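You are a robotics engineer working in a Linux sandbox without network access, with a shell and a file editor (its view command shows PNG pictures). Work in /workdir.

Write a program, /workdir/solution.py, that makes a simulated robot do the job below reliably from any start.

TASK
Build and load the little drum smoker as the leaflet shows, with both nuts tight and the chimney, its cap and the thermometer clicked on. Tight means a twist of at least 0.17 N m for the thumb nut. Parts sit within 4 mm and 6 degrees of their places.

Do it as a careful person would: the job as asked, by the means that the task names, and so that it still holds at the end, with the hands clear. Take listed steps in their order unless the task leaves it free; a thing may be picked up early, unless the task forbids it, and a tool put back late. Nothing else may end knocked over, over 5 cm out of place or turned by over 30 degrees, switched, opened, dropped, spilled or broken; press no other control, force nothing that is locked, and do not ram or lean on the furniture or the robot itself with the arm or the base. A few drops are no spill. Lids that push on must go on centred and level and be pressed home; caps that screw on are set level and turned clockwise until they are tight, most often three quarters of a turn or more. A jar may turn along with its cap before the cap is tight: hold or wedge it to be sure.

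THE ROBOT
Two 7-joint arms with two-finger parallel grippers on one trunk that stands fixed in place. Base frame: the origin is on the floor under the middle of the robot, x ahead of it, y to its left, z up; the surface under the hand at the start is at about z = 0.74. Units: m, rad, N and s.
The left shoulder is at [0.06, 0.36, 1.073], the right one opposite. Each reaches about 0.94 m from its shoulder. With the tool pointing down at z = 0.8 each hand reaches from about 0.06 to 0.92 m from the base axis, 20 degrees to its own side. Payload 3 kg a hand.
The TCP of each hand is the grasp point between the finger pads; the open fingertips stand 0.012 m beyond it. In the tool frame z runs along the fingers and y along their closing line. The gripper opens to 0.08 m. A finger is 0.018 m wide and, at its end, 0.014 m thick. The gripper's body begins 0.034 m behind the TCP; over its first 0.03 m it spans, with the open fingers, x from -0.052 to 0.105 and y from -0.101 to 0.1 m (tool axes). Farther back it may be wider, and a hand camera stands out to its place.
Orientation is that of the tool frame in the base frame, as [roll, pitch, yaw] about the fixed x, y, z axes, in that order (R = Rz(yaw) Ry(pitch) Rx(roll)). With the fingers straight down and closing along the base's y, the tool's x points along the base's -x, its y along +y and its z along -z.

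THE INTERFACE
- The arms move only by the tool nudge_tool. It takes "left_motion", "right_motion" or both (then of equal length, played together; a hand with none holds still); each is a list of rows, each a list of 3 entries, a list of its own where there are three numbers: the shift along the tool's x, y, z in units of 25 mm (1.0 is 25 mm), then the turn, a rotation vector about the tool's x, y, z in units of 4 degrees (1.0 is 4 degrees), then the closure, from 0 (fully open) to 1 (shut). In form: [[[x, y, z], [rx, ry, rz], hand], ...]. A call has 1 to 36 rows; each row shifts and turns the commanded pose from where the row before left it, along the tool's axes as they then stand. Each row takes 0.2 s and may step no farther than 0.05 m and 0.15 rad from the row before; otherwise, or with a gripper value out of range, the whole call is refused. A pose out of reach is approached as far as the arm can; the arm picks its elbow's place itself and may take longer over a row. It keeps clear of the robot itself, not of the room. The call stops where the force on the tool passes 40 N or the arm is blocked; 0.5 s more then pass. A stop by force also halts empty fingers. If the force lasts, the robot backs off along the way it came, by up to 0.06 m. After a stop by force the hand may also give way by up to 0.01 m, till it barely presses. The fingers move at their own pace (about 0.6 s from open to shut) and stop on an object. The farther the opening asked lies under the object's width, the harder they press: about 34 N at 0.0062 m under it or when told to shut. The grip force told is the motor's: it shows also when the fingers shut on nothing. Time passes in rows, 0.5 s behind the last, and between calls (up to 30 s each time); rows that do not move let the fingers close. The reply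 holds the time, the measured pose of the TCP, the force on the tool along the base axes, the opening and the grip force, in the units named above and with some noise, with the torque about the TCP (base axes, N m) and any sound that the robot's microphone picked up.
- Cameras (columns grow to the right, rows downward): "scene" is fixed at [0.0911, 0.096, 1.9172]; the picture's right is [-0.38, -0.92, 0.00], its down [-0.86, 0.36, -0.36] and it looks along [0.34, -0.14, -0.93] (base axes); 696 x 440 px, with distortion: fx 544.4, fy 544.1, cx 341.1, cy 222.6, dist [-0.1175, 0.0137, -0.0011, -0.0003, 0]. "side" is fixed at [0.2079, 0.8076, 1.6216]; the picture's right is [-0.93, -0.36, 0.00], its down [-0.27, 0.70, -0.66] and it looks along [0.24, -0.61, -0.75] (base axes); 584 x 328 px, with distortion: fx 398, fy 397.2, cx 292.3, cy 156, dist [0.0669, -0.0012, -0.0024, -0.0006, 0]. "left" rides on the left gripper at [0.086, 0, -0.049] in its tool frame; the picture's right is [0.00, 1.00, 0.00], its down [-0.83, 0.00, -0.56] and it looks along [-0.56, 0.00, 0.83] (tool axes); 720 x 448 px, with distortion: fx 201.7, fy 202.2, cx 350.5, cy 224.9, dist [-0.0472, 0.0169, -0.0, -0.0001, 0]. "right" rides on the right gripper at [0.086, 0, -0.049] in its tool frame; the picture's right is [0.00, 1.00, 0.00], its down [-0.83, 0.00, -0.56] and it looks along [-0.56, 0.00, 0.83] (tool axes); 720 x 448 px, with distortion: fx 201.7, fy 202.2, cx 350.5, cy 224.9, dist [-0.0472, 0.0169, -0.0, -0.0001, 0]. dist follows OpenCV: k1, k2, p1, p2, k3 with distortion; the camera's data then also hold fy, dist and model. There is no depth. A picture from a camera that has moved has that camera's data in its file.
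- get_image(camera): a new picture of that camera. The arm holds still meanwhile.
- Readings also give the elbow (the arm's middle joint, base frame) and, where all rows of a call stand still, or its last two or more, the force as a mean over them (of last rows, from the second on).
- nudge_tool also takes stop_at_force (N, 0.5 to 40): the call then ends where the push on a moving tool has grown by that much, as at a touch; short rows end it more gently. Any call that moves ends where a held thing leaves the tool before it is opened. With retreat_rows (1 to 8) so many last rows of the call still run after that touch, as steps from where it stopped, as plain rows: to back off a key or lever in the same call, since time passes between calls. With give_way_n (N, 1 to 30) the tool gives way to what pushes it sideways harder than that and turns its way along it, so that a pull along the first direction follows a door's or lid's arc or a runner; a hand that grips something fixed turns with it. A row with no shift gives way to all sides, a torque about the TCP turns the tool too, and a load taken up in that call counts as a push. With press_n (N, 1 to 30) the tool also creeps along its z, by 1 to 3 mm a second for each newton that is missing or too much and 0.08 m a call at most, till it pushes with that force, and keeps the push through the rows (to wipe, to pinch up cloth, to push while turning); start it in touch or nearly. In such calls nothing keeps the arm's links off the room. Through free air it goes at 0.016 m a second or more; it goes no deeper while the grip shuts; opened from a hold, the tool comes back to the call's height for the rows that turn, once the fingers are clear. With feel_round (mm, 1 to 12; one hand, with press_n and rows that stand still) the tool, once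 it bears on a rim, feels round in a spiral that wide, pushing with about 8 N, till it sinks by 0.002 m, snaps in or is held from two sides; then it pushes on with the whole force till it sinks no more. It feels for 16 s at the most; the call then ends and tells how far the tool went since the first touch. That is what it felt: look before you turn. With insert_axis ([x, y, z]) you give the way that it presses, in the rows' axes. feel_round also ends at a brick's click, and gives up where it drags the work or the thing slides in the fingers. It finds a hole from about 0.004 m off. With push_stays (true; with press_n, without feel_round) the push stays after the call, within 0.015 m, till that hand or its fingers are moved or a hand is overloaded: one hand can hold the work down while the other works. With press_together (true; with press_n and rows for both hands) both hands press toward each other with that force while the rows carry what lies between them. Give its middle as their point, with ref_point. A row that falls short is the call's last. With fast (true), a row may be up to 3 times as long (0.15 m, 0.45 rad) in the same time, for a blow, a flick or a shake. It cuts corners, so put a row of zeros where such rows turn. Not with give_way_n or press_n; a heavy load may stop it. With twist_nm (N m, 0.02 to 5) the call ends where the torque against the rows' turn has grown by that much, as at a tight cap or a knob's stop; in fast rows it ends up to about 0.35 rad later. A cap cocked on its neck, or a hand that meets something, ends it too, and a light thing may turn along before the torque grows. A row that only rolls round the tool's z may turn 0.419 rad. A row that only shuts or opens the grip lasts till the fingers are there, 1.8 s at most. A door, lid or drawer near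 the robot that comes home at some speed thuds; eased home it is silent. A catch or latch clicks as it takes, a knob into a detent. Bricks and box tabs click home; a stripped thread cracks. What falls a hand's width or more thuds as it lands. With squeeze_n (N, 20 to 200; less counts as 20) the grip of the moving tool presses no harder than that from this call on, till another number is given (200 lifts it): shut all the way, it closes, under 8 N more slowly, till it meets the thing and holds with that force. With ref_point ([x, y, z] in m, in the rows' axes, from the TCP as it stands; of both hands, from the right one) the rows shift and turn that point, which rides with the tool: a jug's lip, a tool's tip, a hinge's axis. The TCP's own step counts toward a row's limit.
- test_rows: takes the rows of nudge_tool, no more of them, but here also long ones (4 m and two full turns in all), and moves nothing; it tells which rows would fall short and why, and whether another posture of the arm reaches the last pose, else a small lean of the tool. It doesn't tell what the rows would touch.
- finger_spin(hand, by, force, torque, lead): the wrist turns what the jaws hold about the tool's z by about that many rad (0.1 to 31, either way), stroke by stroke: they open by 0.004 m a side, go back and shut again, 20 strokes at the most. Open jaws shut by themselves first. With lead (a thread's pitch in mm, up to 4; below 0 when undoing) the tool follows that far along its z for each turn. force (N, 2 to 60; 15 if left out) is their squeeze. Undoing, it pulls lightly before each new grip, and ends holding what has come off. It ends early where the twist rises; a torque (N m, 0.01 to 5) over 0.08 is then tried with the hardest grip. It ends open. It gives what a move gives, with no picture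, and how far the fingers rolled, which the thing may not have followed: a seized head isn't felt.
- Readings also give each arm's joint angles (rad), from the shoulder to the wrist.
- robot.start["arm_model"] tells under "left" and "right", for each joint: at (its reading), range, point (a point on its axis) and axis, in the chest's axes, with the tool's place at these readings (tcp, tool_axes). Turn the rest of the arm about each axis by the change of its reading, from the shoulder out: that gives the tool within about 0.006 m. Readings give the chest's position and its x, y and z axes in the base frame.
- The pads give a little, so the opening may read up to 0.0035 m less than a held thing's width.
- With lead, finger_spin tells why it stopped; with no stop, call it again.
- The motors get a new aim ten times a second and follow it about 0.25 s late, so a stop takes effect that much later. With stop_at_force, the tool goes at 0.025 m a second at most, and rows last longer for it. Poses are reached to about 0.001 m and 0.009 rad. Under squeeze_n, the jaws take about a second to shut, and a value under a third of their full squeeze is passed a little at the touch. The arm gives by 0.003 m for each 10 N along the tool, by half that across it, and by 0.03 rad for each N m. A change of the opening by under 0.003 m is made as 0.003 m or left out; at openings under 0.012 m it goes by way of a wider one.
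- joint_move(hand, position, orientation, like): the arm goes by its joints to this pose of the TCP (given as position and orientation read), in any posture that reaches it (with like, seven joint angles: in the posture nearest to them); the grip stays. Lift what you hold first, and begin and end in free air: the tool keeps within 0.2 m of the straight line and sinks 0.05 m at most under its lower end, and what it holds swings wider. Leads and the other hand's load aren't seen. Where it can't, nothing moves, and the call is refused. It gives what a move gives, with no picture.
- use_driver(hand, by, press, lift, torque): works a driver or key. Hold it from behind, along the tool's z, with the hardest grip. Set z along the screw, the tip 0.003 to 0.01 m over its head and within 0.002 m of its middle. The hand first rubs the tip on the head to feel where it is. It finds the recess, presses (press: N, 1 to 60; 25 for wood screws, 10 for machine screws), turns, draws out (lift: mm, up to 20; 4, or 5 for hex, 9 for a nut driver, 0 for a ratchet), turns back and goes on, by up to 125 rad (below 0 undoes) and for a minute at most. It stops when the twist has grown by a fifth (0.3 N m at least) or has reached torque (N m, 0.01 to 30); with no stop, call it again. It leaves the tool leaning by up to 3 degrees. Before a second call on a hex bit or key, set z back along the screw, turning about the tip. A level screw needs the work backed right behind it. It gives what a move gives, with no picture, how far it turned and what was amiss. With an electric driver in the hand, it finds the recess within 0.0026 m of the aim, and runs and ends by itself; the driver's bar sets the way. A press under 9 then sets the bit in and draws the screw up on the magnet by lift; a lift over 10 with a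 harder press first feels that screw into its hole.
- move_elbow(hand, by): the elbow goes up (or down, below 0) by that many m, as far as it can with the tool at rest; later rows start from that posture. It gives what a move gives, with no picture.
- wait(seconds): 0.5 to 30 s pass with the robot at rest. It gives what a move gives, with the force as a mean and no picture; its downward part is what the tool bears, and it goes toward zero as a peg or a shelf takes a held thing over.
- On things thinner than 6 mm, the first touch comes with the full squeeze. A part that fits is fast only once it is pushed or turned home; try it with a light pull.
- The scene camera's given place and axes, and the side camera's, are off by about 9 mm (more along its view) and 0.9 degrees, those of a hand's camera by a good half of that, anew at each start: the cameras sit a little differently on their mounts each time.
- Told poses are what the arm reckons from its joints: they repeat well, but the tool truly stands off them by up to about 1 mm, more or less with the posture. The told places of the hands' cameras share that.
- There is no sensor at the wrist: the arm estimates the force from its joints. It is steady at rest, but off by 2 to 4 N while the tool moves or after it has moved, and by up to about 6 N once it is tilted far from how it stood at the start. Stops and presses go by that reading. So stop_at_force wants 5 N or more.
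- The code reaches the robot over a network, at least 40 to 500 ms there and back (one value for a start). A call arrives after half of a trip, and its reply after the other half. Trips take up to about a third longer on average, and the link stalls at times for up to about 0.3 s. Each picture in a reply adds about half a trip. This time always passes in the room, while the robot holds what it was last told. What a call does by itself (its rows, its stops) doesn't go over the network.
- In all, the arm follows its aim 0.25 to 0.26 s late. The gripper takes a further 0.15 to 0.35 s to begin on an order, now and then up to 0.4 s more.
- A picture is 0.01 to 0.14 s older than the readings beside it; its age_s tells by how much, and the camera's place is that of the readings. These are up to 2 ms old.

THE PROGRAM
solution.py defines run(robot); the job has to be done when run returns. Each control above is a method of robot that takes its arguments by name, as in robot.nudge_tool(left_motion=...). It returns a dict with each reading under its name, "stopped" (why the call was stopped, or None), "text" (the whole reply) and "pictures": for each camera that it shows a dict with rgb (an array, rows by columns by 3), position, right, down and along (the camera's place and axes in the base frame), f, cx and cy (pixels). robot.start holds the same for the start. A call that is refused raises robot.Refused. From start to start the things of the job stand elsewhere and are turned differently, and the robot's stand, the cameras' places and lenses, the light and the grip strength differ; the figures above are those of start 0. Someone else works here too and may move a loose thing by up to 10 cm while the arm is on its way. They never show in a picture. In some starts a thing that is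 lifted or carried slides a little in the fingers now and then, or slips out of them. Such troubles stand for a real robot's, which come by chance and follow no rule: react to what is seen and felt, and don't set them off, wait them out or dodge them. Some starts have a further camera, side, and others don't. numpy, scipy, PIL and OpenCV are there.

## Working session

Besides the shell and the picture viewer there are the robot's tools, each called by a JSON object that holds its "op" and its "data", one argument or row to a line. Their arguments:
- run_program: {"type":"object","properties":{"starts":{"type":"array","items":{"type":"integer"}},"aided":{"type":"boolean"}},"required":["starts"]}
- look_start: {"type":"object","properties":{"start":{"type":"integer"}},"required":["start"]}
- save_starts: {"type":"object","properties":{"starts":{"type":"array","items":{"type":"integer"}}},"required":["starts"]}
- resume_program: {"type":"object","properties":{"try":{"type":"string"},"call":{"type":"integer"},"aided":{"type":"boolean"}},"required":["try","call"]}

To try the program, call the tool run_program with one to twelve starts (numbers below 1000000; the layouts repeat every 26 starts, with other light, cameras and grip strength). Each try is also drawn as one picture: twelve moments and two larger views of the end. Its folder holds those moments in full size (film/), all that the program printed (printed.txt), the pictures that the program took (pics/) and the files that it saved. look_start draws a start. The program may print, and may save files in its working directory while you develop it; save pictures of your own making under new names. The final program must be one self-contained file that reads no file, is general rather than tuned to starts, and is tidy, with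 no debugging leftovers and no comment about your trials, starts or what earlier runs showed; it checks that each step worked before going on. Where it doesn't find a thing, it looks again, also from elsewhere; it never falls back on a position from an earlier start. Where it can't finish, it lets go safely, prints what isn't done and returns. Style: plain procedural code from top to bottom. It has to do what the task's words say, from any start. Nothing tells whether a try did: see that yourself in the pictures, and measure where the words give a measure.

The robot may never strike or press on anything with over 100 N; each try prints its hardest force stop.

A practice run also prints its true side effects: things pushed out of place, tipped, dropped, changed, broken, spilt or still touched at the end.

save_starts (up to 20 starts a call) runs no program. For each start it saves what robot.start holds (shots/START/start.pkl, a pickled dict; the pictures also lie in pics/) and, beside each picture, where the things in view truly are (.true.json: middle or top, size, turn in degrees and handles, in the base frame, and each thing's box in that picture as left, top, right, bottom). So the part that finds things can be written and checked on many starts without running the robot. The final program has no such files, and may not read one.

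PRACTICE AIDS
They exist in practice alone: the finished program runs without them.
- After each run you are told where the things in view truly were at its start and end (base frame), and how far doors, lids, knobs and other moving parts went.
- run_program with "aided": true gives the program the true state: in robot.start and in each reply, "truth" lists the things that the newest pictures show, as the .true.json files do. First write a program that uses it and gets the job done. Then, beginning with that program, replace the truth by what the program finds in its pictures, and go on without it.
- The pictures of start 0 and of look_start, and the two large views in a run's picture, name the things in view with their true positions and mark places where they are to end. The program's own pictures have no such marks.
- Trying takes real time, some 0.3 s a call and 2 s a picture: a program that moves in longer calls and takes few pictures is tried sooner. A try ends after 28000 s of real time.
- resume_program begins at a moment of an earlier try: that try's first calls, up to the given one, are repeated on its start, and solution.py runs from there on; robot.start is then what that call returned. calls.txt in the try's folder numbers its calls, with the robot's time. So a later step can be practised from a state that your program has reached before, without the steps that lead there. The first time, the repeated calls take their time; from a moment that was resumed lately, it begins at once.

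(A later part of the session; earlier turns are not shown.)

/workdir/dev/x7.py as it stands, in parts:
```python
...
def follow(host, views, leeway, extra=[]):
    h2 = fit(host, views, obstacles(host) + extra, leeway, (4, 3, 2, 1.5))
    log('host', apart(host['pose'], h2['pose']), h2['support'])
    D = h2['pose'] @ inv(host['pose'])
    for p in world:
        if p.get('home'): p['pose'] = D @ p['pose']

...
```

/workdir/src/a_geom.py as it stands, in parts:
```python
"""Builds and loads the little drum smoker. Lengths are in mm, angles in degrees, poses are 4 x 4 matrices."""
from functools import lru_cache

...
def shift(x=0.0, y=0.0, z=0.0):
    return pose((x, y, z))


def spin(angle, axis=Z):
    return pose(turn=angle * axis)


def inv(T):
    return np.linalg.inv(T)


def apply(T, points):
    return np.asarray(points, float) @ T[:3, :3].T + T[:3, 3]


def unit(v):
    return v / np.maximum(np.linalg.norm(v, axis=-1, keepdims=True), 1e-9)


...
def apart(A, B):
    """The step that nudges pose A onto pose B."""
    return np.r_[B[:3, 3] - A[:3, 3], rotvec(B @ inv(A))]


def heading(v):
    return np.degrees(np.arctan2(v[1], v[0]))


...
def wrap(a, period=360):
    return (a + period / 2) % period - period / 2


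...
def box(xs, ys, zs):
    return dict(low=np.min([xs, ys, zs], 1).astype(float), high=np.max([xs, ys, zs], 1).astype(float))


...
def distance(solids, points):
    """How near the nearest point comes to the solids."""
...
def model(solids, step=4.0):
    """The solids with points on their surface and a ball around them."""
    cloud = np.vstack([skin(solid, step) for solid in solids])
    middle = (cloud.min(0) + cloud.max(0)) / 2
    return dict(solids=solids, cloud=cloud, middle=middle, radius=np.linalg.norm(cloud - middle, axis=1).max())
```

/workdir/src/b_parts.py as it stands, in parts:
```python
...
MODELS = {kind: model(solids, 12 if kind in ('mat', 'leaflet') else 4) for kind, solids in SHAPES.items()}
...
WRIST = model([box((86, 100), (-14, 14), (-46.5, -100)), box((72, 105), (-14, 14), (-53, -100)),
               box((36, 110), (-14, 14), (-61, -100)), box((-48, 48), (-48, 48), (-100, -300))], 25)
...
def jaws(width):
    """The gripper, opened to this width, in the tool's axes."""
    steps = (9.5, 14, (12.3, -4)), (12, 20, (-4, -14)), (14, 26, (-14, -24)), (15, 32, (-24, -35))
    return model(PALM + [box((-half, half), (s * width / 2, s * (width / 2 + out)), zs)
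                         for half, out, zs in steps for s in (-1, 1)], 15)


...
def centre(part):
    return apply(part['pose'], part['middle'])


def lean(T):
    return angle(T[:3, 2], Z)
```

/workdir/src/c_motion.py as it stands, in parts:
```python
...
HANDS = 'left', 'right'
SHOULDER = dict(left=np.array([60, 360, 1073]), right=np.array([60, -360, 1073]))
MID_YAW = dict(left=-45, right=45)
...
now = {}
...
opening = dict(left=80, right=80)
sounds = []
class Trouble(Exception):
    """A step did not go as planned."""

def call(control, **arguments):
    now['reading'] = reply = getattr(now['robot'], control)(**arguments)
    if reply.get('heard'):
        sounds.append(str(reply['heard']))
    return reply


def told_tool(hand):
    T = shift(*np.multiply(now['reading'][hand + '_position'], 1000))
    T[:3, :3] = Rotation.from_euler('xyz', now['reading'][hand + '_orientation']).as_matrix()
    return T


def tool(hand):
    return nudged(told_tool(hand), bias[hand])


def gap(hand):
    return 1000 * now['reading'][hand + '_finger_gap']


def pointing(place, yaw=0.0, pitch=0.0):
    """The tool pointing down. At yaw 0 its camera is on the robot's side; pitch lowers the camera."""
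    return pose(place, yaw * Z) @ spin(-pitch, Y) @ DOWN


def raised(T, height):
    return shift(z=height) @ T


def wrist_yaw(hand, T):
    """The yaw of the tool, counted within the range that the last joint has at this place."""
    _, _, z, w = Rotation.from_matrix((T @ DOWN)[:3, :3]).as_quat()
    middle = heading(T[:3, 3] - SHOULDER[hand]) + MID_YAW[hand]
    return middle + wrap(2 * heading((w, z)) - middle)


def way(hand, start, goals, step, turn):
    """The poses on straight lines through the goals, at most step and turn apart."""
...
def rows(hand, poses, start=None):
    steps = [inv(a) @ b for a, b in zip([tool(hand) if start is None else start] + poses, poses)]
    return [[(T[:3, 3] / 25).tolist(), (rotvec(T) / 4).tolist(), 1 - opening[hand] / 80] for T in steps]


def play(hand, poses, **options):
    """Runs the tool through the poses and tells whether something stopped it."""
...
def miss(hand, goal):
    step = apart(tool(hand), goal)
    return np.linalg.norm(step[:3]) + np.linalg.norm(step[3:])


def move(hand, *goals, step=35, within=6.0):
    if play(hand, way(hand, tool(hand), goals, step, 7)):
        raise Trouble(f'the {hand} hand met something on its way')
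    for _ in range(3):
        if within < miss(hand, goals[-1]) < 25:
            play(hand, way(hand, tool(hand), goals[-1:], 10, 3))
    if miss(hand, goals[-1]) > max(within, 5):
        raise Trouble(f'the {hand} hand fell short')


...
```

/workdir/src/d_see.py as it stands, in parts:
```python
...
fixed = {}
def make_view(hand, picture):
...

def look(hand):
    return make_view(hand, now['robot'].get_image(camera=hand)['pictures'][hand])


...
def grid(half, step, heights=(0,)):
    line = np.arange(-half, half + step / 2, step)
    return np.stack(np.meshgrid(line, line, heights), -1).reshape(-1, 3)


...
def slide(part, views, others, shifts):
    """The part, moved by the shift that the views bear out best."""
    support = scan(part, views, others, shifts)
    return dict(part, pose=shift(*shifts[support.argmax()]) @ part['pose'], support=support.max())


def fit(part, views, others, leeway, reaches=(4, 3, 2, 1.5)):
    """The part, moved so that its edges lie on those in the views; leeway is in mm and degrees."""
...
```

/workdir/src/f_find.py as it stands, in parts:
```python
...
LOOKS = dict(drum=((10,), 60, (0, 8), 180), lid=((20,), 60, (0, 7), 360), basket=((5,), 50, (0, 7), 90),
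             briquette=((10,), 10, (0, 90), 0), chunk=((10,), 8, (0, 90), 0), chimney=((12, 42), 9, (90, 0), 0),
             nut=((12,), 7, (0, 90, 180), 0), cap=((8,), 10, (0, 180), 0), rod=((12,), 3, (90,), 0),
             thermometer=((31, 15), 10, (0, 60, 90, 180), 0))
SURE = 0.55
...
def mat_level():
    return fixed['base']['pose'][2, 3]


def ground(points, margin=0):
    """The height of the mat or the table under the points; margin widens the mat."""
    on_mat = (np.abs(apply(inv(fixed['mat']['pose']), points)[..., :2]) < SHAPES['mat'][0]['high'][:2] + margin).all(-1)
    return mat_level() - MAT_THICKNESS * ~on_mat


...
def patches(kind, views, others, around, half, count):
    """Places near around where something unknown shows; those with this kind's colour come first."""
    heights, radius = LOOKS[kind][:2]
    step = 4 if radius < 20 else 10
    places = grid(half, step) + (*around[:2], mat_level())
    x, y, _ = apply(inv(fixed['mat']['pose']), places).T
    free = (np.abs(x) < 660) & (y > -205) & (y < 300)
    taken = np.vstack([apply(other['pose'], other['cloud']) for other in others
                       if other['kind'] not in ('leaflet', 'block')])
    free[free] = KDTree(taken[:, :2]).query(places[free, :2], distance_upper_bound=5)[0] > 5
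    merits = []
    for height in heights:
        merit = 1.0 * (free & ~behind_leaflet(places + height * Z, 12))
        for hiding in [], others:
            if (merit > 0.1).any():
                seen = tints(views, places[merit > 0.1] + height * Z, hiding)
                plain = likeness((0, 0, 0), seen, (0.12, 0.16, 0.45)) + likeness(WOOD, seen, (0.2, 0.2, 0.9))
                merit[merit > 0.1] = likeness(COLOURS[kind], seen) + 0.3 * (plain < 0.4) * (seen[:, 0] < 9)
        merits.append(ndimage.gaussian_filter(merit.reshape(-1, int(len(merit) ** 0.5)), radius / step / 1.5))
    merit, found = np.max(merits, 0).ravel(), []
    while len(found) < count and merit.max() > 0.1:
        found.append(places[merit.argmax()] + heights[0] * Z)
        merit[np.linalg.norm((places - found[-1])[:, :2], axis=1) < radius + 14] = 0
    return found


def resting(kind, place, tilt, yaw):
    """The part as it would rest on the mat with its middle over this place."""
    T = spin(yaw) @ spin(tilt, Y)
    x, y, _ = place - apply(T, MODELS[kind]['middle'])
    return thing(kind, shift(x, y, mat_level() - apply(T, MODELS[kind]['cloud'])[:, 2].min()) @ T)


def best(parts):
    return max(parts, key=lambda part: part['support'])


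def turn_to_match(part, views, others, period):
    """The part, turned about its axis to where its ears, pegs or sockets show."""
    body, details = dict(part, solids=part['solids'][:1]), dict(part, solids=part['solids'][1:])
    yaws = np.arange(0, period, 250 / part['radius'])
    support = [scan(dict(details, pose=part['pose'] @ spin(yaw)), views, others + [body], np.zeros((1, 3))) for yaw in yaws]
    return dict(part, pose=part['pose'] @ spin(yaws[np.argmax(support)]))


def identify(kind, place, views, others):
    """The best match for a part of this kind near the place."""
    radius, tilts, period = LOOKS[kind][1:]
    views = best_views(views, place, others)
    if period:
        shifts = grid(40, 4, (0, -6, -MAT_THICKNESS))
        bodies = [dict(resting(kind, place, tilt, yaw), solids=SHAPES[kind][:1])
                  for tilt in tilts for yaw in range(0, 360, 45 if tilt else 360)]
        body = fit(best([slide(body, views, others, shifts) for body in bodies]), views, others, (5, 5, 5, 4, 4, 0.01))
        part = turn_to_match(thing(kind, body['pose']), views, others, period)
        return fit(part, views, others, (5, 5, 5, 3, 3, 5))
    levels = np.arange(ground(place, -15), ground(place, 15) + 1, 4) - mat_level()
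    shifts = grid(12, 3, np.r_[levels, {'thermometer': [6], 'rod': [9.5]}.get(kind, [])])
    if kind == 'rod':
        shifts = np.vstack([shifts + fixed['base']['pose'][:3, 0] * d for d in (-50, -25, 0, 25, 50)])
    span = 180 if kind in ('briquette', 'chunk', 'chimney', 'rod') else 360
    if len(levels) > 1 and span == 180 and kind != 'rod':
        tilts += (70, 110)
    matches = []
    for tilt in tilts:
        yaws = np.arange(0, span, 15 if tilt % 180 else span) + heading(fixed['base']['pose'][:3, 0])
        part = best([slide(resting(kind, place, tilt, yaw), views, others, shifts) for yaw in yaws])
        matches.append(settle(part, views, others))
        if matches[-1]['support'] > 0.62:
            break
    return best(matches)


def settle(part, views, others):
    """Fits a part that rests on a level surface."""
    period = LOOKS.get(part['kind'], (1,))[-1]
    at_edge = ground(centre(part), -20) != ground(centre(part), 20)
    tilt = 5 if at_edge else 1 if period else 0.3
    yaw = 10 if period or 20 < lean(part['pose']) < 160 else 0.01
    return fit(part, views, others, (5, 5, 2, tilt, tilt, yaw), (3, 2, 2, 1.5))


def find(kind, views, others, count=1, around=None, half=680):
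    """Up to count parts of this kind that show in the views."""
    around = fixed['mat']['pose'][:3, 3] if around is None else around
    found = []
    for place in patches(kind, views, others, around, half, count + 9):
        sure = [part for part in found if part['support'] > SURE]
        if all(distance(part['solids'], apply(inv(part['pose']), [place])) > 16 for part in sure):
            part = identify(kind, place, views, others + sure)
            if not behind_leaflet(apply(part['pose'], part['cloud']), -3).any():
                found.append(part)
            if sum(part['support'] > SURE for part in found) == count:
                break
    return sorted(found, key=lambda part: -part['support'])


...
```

```bash
cd /workdir
python - <<'E'
s=open('src/c_motion.py').read()
a=s.index("def call("); b=s.index("def told_tool")
s=s[:a]+'''def call(control, **arguments):
    try:
        now['reading'] = reply = getattr(now['robot'], control)(**arguments)
    except now['robot'].Refused as refusal:
        raise Trouble(f'the robot refused: {refusal}')
    if reply.get('heard'):
        sounds.append(str(reply['heard']))
    return reply


'''+s[b:]
a=s.index("def move(")
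s=s[:a]+'''def move(hand, *goals, step=45, turn=8, within=6.0, **options):
    if play(hand, way(hand, tool(hand), goals, step, turn), **options):
        raise Trouble(f'the {hand} hand was stopped on its way')
    for _ in range(2):
        if within < miss(hand, goals[-1]) < 25:
            play(hand, way(hand, tool(hand), goals[-1:], 10, 3))
    if miss(hand, goals[-1]) > max(within, 6):
        raise Trouble(f'the {hand} hand fell short')


def feel(hand, *goals, step=3, force=6):
    """Goes slowly through the goals and tells whether it touched something."""
    return play(hand, way(hand, tool(hand), goals, step, 2), stop_at_force=force)


def press(hand, force, **options):
    """Pushes straight down with this force."""
    play(hand, [tool(hand)] * 5, press_n=force, insert_axis=(-tool(hand)[2, :3]).tolist(), **options)


def reaches(hand, *goals):
    poses = way(hand, tool(hand), goals, 250, 45)
    try:
        reply = now['robot'].test_rows(**{hand + '_motion': rows(hand, poses)})
    except now['robot'].Refused:
        return False
    return not any('fall short' in name for name in reply)
'''
open('src/c_motion.py','w').write(s)

s=open('src/d_see.py').read()
s=s.replace("def look(hand):\n    return make_view(hand, now['robot'].get_image(camera=hand)['pictures'][hand])","def look(hand):\n    return make_view(hand, now['robot'].get_image(camera=hand)['pictures'][hand])")
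s+='''

def best(parts):
    return max(parts, key=lambda part: part['support'])


def track(part, views, others, shifts, leeway, guesses=(), margin=0.08):
    """The part near its expected pose, unless it matches better by the margin after a shift of it or of a guess."""
    kept = fit(part, views, others, np.minimum(leeway, 0.4), (2, 1.5))
    moved = best([slide(start, views, others, shifts) for start in [part, *guesses]])
    moved = fit(moved, views, others, leeway, (3, 2, 1.5))
    return moved if moved['support'] > kept['support'] + margin else kept
'''
open('src/d_see.py','w').write(s)

s=open('src/f_find.py').read()
s=s.replace("""def best(parts):
    return max(parts, key=lambda part: part['support'])


""","")
s=s.replace("thermometer=((31, 15), 10, (0, 60, 90, 180), 0))","thermometer=((31, 15), 10, (0, 57, 90, 180), 0), hanger=((10,), 9, (93,), 0))")
s=s.replace("return fixed['base']['pose'][2, 3]","return fixed['level']")
s=s.replace("not in ('leaflet', 'block')])","not in ('leaflet', 'block', 'rests')])")
s=s.replace("""    if kind == 'rod':
        shifts = np.vstack([shifts + fixed['base']['pose'][:3, 0] * d for d in (-50, -25, 0, 25, 50)])
""","""    along = {'rod': (-50, -25, 0, 25, 50), 'hanger': (-10, 15, 40)}.get(kind, (0,))
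""")
s=s.replace("""        yaws = np.arange(0, span, 15 if tilt % 180 else span) + heading(fixed['base']['pose'][:3, 0])
        part = best([slide(resting(kind, place, tilt, yaw), views, others, shifts) for yaw in yaws])
""","""        yaws = np.arange(0, span, 15 if tilt % 180 else span) + heading(fixed['mat']['pose'][:3, 0])
        starts = [resting(kind, place, tilt, yaw) for yaw in yaws]
        part = best([slide(start, views, others, np.vstack([shifts + start['pose'][:3, 2] * d for d in along]))
                     for start in starts])
""")
a=s.index("def settle("); b=s.index("def find(")
s=s[:a]+'''def play_at_rest(part, rise):
    """The leeway for fitting a part that rests on a level surface, whose height is known to within rise."""
    period = LOOKS[part['kind']][-1]
    at_edge = ground(centre(part), -20) != ground(centre(part), 20)
    tilt = 5 if at_edge else 1 if period else 0.3
    return 5, 5, 2 if at_edge else rise, tilt, tilt, 10 if period or 20 < lean(part['pose']) < 160 else 0.01


def settle(part, views, others):
    return fit(part, views, others, play_at_rest(part, 2), (3, 2, 2, 1.5))


'''+s[b:]
open('src/f_find.py','w').write(s)
E
cat > src/g_plan.py <<'E'


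# ---------------------------------------------------------------- planning grips and ways

def round_grips(height, pitches=(0, 12, -12)):
    return [pointing((0, 0, height + abs(pitch) / 8), 0, pitch) for pitch in pitches]


def slanted_grips(height, pitches=(40, 45), aside=4.5):
    """Grips that can take a lying part and set it upright."""
    return [pointing((-aside, 0, height), 0, pitch) for pitch in pitches]


def from_below(grips, length):
    """The same grips from the part's other end, to lay down one that stands on its head."""
    return [shift(z=length) @ OVER @ grip for grip in grips]


def turns(period):
    return [spin(yaw) for yaw in range(0, 360, period)]


LYING, OVER = spin(90, Y), spin(180, X)
# Per kind: the width between the jaws, the tool's poses on the part, and the turns that leave the part alike.
GRIPS = dict(
    basket=(36, [spin(45) @ grip for grip in round_grips(17, (0, 8, -8))], turns(90)),
    briquette=(32, round_grips(27) + slanted_grips(30), turns(15) + from_below(turns(15), 34.6)),
    chunk=(28, round_grips(29) + slanted_grips(32), turns(15) + from_below(turns(15), 38.4)),
    drum=(2.5, [spin(at) @ pointing((0, 73.75, 106), yaw, pitch) for at in (0, -25, 25) for yaw in (0, 180)
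                for pitch in (0, 8, -8)], turns(180)),
    nut=(24.5, slanted_grips(21.5, (15, 20), 4) + slanted_grips(18, (40,)) + from_below(slanted_grips(14, (30,), 3), 22.7),
         turns(15)),
    rod=(10, [shift(z=along) @ inv(LYING) @ grip for along in (0, -20, 20, -30, 30)
              for grip in round_grips(5) + round_grips(9, (0,))],
         [flip @ spin(roll) for flip in (np.eye(4), OVER) for roll in (0, -8, 8, -15, 15)]),
    hanger=(14, round_grips(15) + slanted_grips(17, (43,), 9), turns(180)),
    lid=(26, [turn @ grip for turn in turns(30) for grip in round_grips(57)], turns(360)),
    thermometer=(35, round_grips(33, (0, 12, -12, 25)) + slanted_grips(33, (35, 45), 2)
                 + from_below(slanted_grips(33, (30,), 3), 41), turns(15)),
    chimney=(29, round_grips(37) + slanted_grips(36) + from_below(slanted_grips(36), 48), turns(15)),
    cap=(36.4, round_grips(13.5) + slanted_grips(11, (40,)) + from_below(slanted_grips(8, (30,), 2), 12), turns(15)))
MARGIN = 6
PARK = {hand: pointing((400, 1.45 * SHOULDER[hand][1], 1100)) for hand in HANDS}
loads = {}


@lru_cache(None)
def outline_box(kind):
    cloud = MODELS[kind]['cloud']
    return model([box(*zip(cloud.min(0), cloud.max(0)))], 30)


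def clearance(T, width, others, load=None):
    """How near the hand at T, with its load, comes to the ground and to the others; 25 stands for far."""
    least = 25
    bodies = [(jaws(round(width)), T), (WRIST, T)] + ([(outline_box(load['kind']), T @ load['pose'])] if load else [])
    for body, at in bodies:
        points = apply(at, body['cloud'])
        least = min(least, (points[:, 2] - ground(points, 8)).min())
        low, high, back = body['cloud'].min(0) - 25, body['cloud'].max(0) + 25, inv(at)
        for other in others:
            middle = apply(back, centre(other))
            if np.linalg.norm(middle - np.clip(middle, low, high)) < other['radius']:
                points = apply(back @ other['pose'], other['cloud'])
                least = min(least, distance(body['solids'], points[((points > low) & (points < high)).all(1)]))
    return least


def strain(hand, T):
    """How awkward a pose is for the arm: stretched, twisted, slanted or far over on the other arm's side."""
    slant, wrist = 180 - lean(T), T[:3, 3] - 207 * T[:3, 2]
    if slant > 56 or abs(wrist[1]) > 680:
        return np.inf
    arm = wrist - SHOULDER[hand]
    along = arm @ T[:3, 2]
    stretch = np.hypot(along, np.sqrt(arm @ arm - along ** 2) - 88)
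    twist = abs(wrist_yaw(hand, T) - heading(T[:3, 3] - SHOULDER[hand]) - MID_YAW[hand])
    across = max(-np.sign(SHOULDER[hand][1]) * wrist[1], 0)
    if stretch > 706 or twist > 140:
        return np.inf
    return (max(stretch - 620, 300 - stretch, 0) / 50) ** 2 + (twist / 110) ** 2 + slant / 12 + (across / 150) ** 2


def ranked(hand, poses, width, others):
    """The hand's two best among these tool poses, with their costs."""
    strains = [max(strain(hand, T), strain(hand, raised(T, 60))) for T in poses]
    found = []
    for k in np.argsort(strains):
        if strains[k] == np.inf or len(found) == 2 and strains[k] + 12 / 25 > found[1][0]:
            break
        room = min(clearance(raised(poses[k], height), width, others) for height in (0, 25))
        if room > 0.5:
            found = sorted(found + [(strains[k] + 12 / room, poses[k])], key=lambda item: item[0])[:2]
    return found


def plans(part, goal, others, shunned=()):
    """Ways to carry the part to the goal in one grip, the best first: hand, grip, tool poses to take and leave it."""
    width, grips, alike = GRIPS[part['kind']]
    found = []
    for grip in grips:
        lever = np.linalg.norm(grip[:3, 3] - part['middle']) / 20
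        for hand in HANDS:
            takes = ranked(hand, [part['pose'] @ turn @ grip for turn in alike], width + 2 * MARGIN, others)
            leaves = takes and ranked(hand, [goal @ turn @ grip for turn in alike], width + MARGIN, others)
            for (a, take), (b, leave) in itertools.product(takes, leaves):
                again = sum(hand == same and np.linalg.norm(apart(take, T)) < 35 for same, T in shunned)
                swing = abs(wrist_yaw(hand, take) - wrist_yaw(hand, leave)) / 200
                found.append((a + b + lever + swing + 4 * again + 0.5 * parked(hand), hand, grip, take, leave))
    return [plan[1:] for plan in sorted(found, key=lambda plan: plan[0])]


def workable(candidates):
    """The first plan that the arm can follow."""
    for hand, grip, take, leave in candidates[:20]:
        park(other_hand(hand))
        if reaches(hand, raised(take, 60), take, raised(take, 60), raised(leave, 60), leave):
            return hand, grip, take, leave
    return None


def free_spots(part, others):
    """Places on the mat with room for the part; roomy ones in easy reach of both hands come first."""
    places = apply(fixed['mat']['pose'], grid(1, 0.0625) * (400, 150, 0))
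    taken = KDTree(np.vstack([apply(other['pose'], other['cloud'])[:, :2] for other in others]))
    size = np.linalg.norm(part['cloud'][:, :2], axis=1).max()
    room = np.minimum(taken.query(places[:, :2])[0] - size, 70)
    far = np.max([np.linalg.norm(places - SHOULDER[hand], axis=1) for hand in HANDS], 0)
    usable = (room > 6) & (ground(places, -0.7 * size - 10) == mat_level())
    spots = []
    for k in np.argsort(np.maximum(far, 720) - 3 * room):
        if usable[k] and all(np.linalg.norm(places[k] - spot) > 45 for spot in spots):
            spots.append(places[k])
    return spots


def stopover(part, goal, others, shunned):
    """A pose on the mat from which the part is easier to bring to the goal, and a plan to get it there."""
    yaws = heading(part['pose'][:3, 0]), heading(goal[:3, 0])
    attitudes = [(0, yaw) for yaw in yaws[:2 if LOOKS[part['kind']][-1] else 1]]
    if lean(part['pose']) > 130:
        attitudes += [(tilt, yaw) for tilt in (90, 100) for yaw in (180, 135, 225, 90, 270)]
    if part['kind'] in ('rod', 'hanger'):
        attitudes = [(90, yaw) for yaw in (90, 45, 135, 0, 180, 270)]
    for spot in free_spots(part, others)[:8]:
        for tilt, yaw in attitudes:
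            rest = resting(part['kind'], spot, tilt, yaw)
            ways = plans(part, rest['pose'], others, shunned)
            plan = ways and (tilt or plans(rest, goal, others)) and workable(ways)
            if plan:
                return rest['pose'], plan
    raise Trouble(f'there is no way to take the {part["kind"]}')


def travel(hand, goal, within=6.0):
    """Goes up, across at the least height that clears everything, and down to the goal."""
    start, load = tool(hand), loads.get(hand)
    for height in max(start[2, 3], goal[2, 3]) + np.arange(0, 330, 15):
        up, over = (raised(T, height - T[2, 3]) for T in (start, goal))
        path = way(hand, up, [over], 25, 10)
        if all(clearance(T, max(opening[hand], gap(hand)), world, load) > 18 for T in path[::-1]):
            if load:
                return move(hand, raised(start, min(8, height - start[2, 3])), up, over, goal, within=within)
            return move(hand, up, up, over, over, goal, goal, step=70, turn=16, within=within, fast=True)
    raise Trouble('there is no clear way')


def other_hand(hand):
    return HANDS[hand == 'left']


def parked(hand):
    return miss(hand, PARK[hand]) < 20


def park(hand):
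    """Takes the hand out of the other's way, and untwists its arm if need be."""
    if not parked(hand):
        travel(hand, PARK[hand], 20)
        reading = now['reading']
        if abs(reading[hand + '_joint angles'][2]) > 1.2:
            call('joint_move', hand=hand, position=reading[hand + '_position'],
                 orientation=reading[hand + '_orientation'], like=now['robot'].start[hand + '_joint angles'])


def views_of(place, height=130, pitch=-12, yaws=None):
    """Pictures of a place from several sides, taken by the nearer hand."""
    hand = min(HANDS, key=lambda hand: np.linalg.norm(place - SHOULDER[hand]))
    park(other_hand(hand))
    opening[hand] = 80
    away, views = (place - SHOULDER[hand]) * (1, 1, 0), []
    over = place + height * Z + unit(away) * (np.clip(np.linalg.norm(away), 300, 700) - np.linalg.norm(away))
    middle = heading(away) + MID_YAW[hand]
    for yaw in yaws or heading(away) + np.array([-60, 0, 60]):
        T = pointing(over, middle + np.clip(wrap(yaw - middle), -150, 150), pitch)
        while clearance(T, 80, world) < 20:
            T = raised(T, 10)
        travel(hand, T, np.inf)
        views.append(look(hand))
    return views
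E
sed -i 's/^from functools import lru_cache/import itertools\nfrom functools import lru_cache/' src/a_geom.py
git init -q . 2>/dev/null; echo -e "runs\nshots\nv\npics\nstart0\n__pycache__" > .gitignore; git add -A >/dev/null 2>&1; git commit -qm wip 2>&1 | tail -1
```

```text
bash: line 425: git: command not found
```

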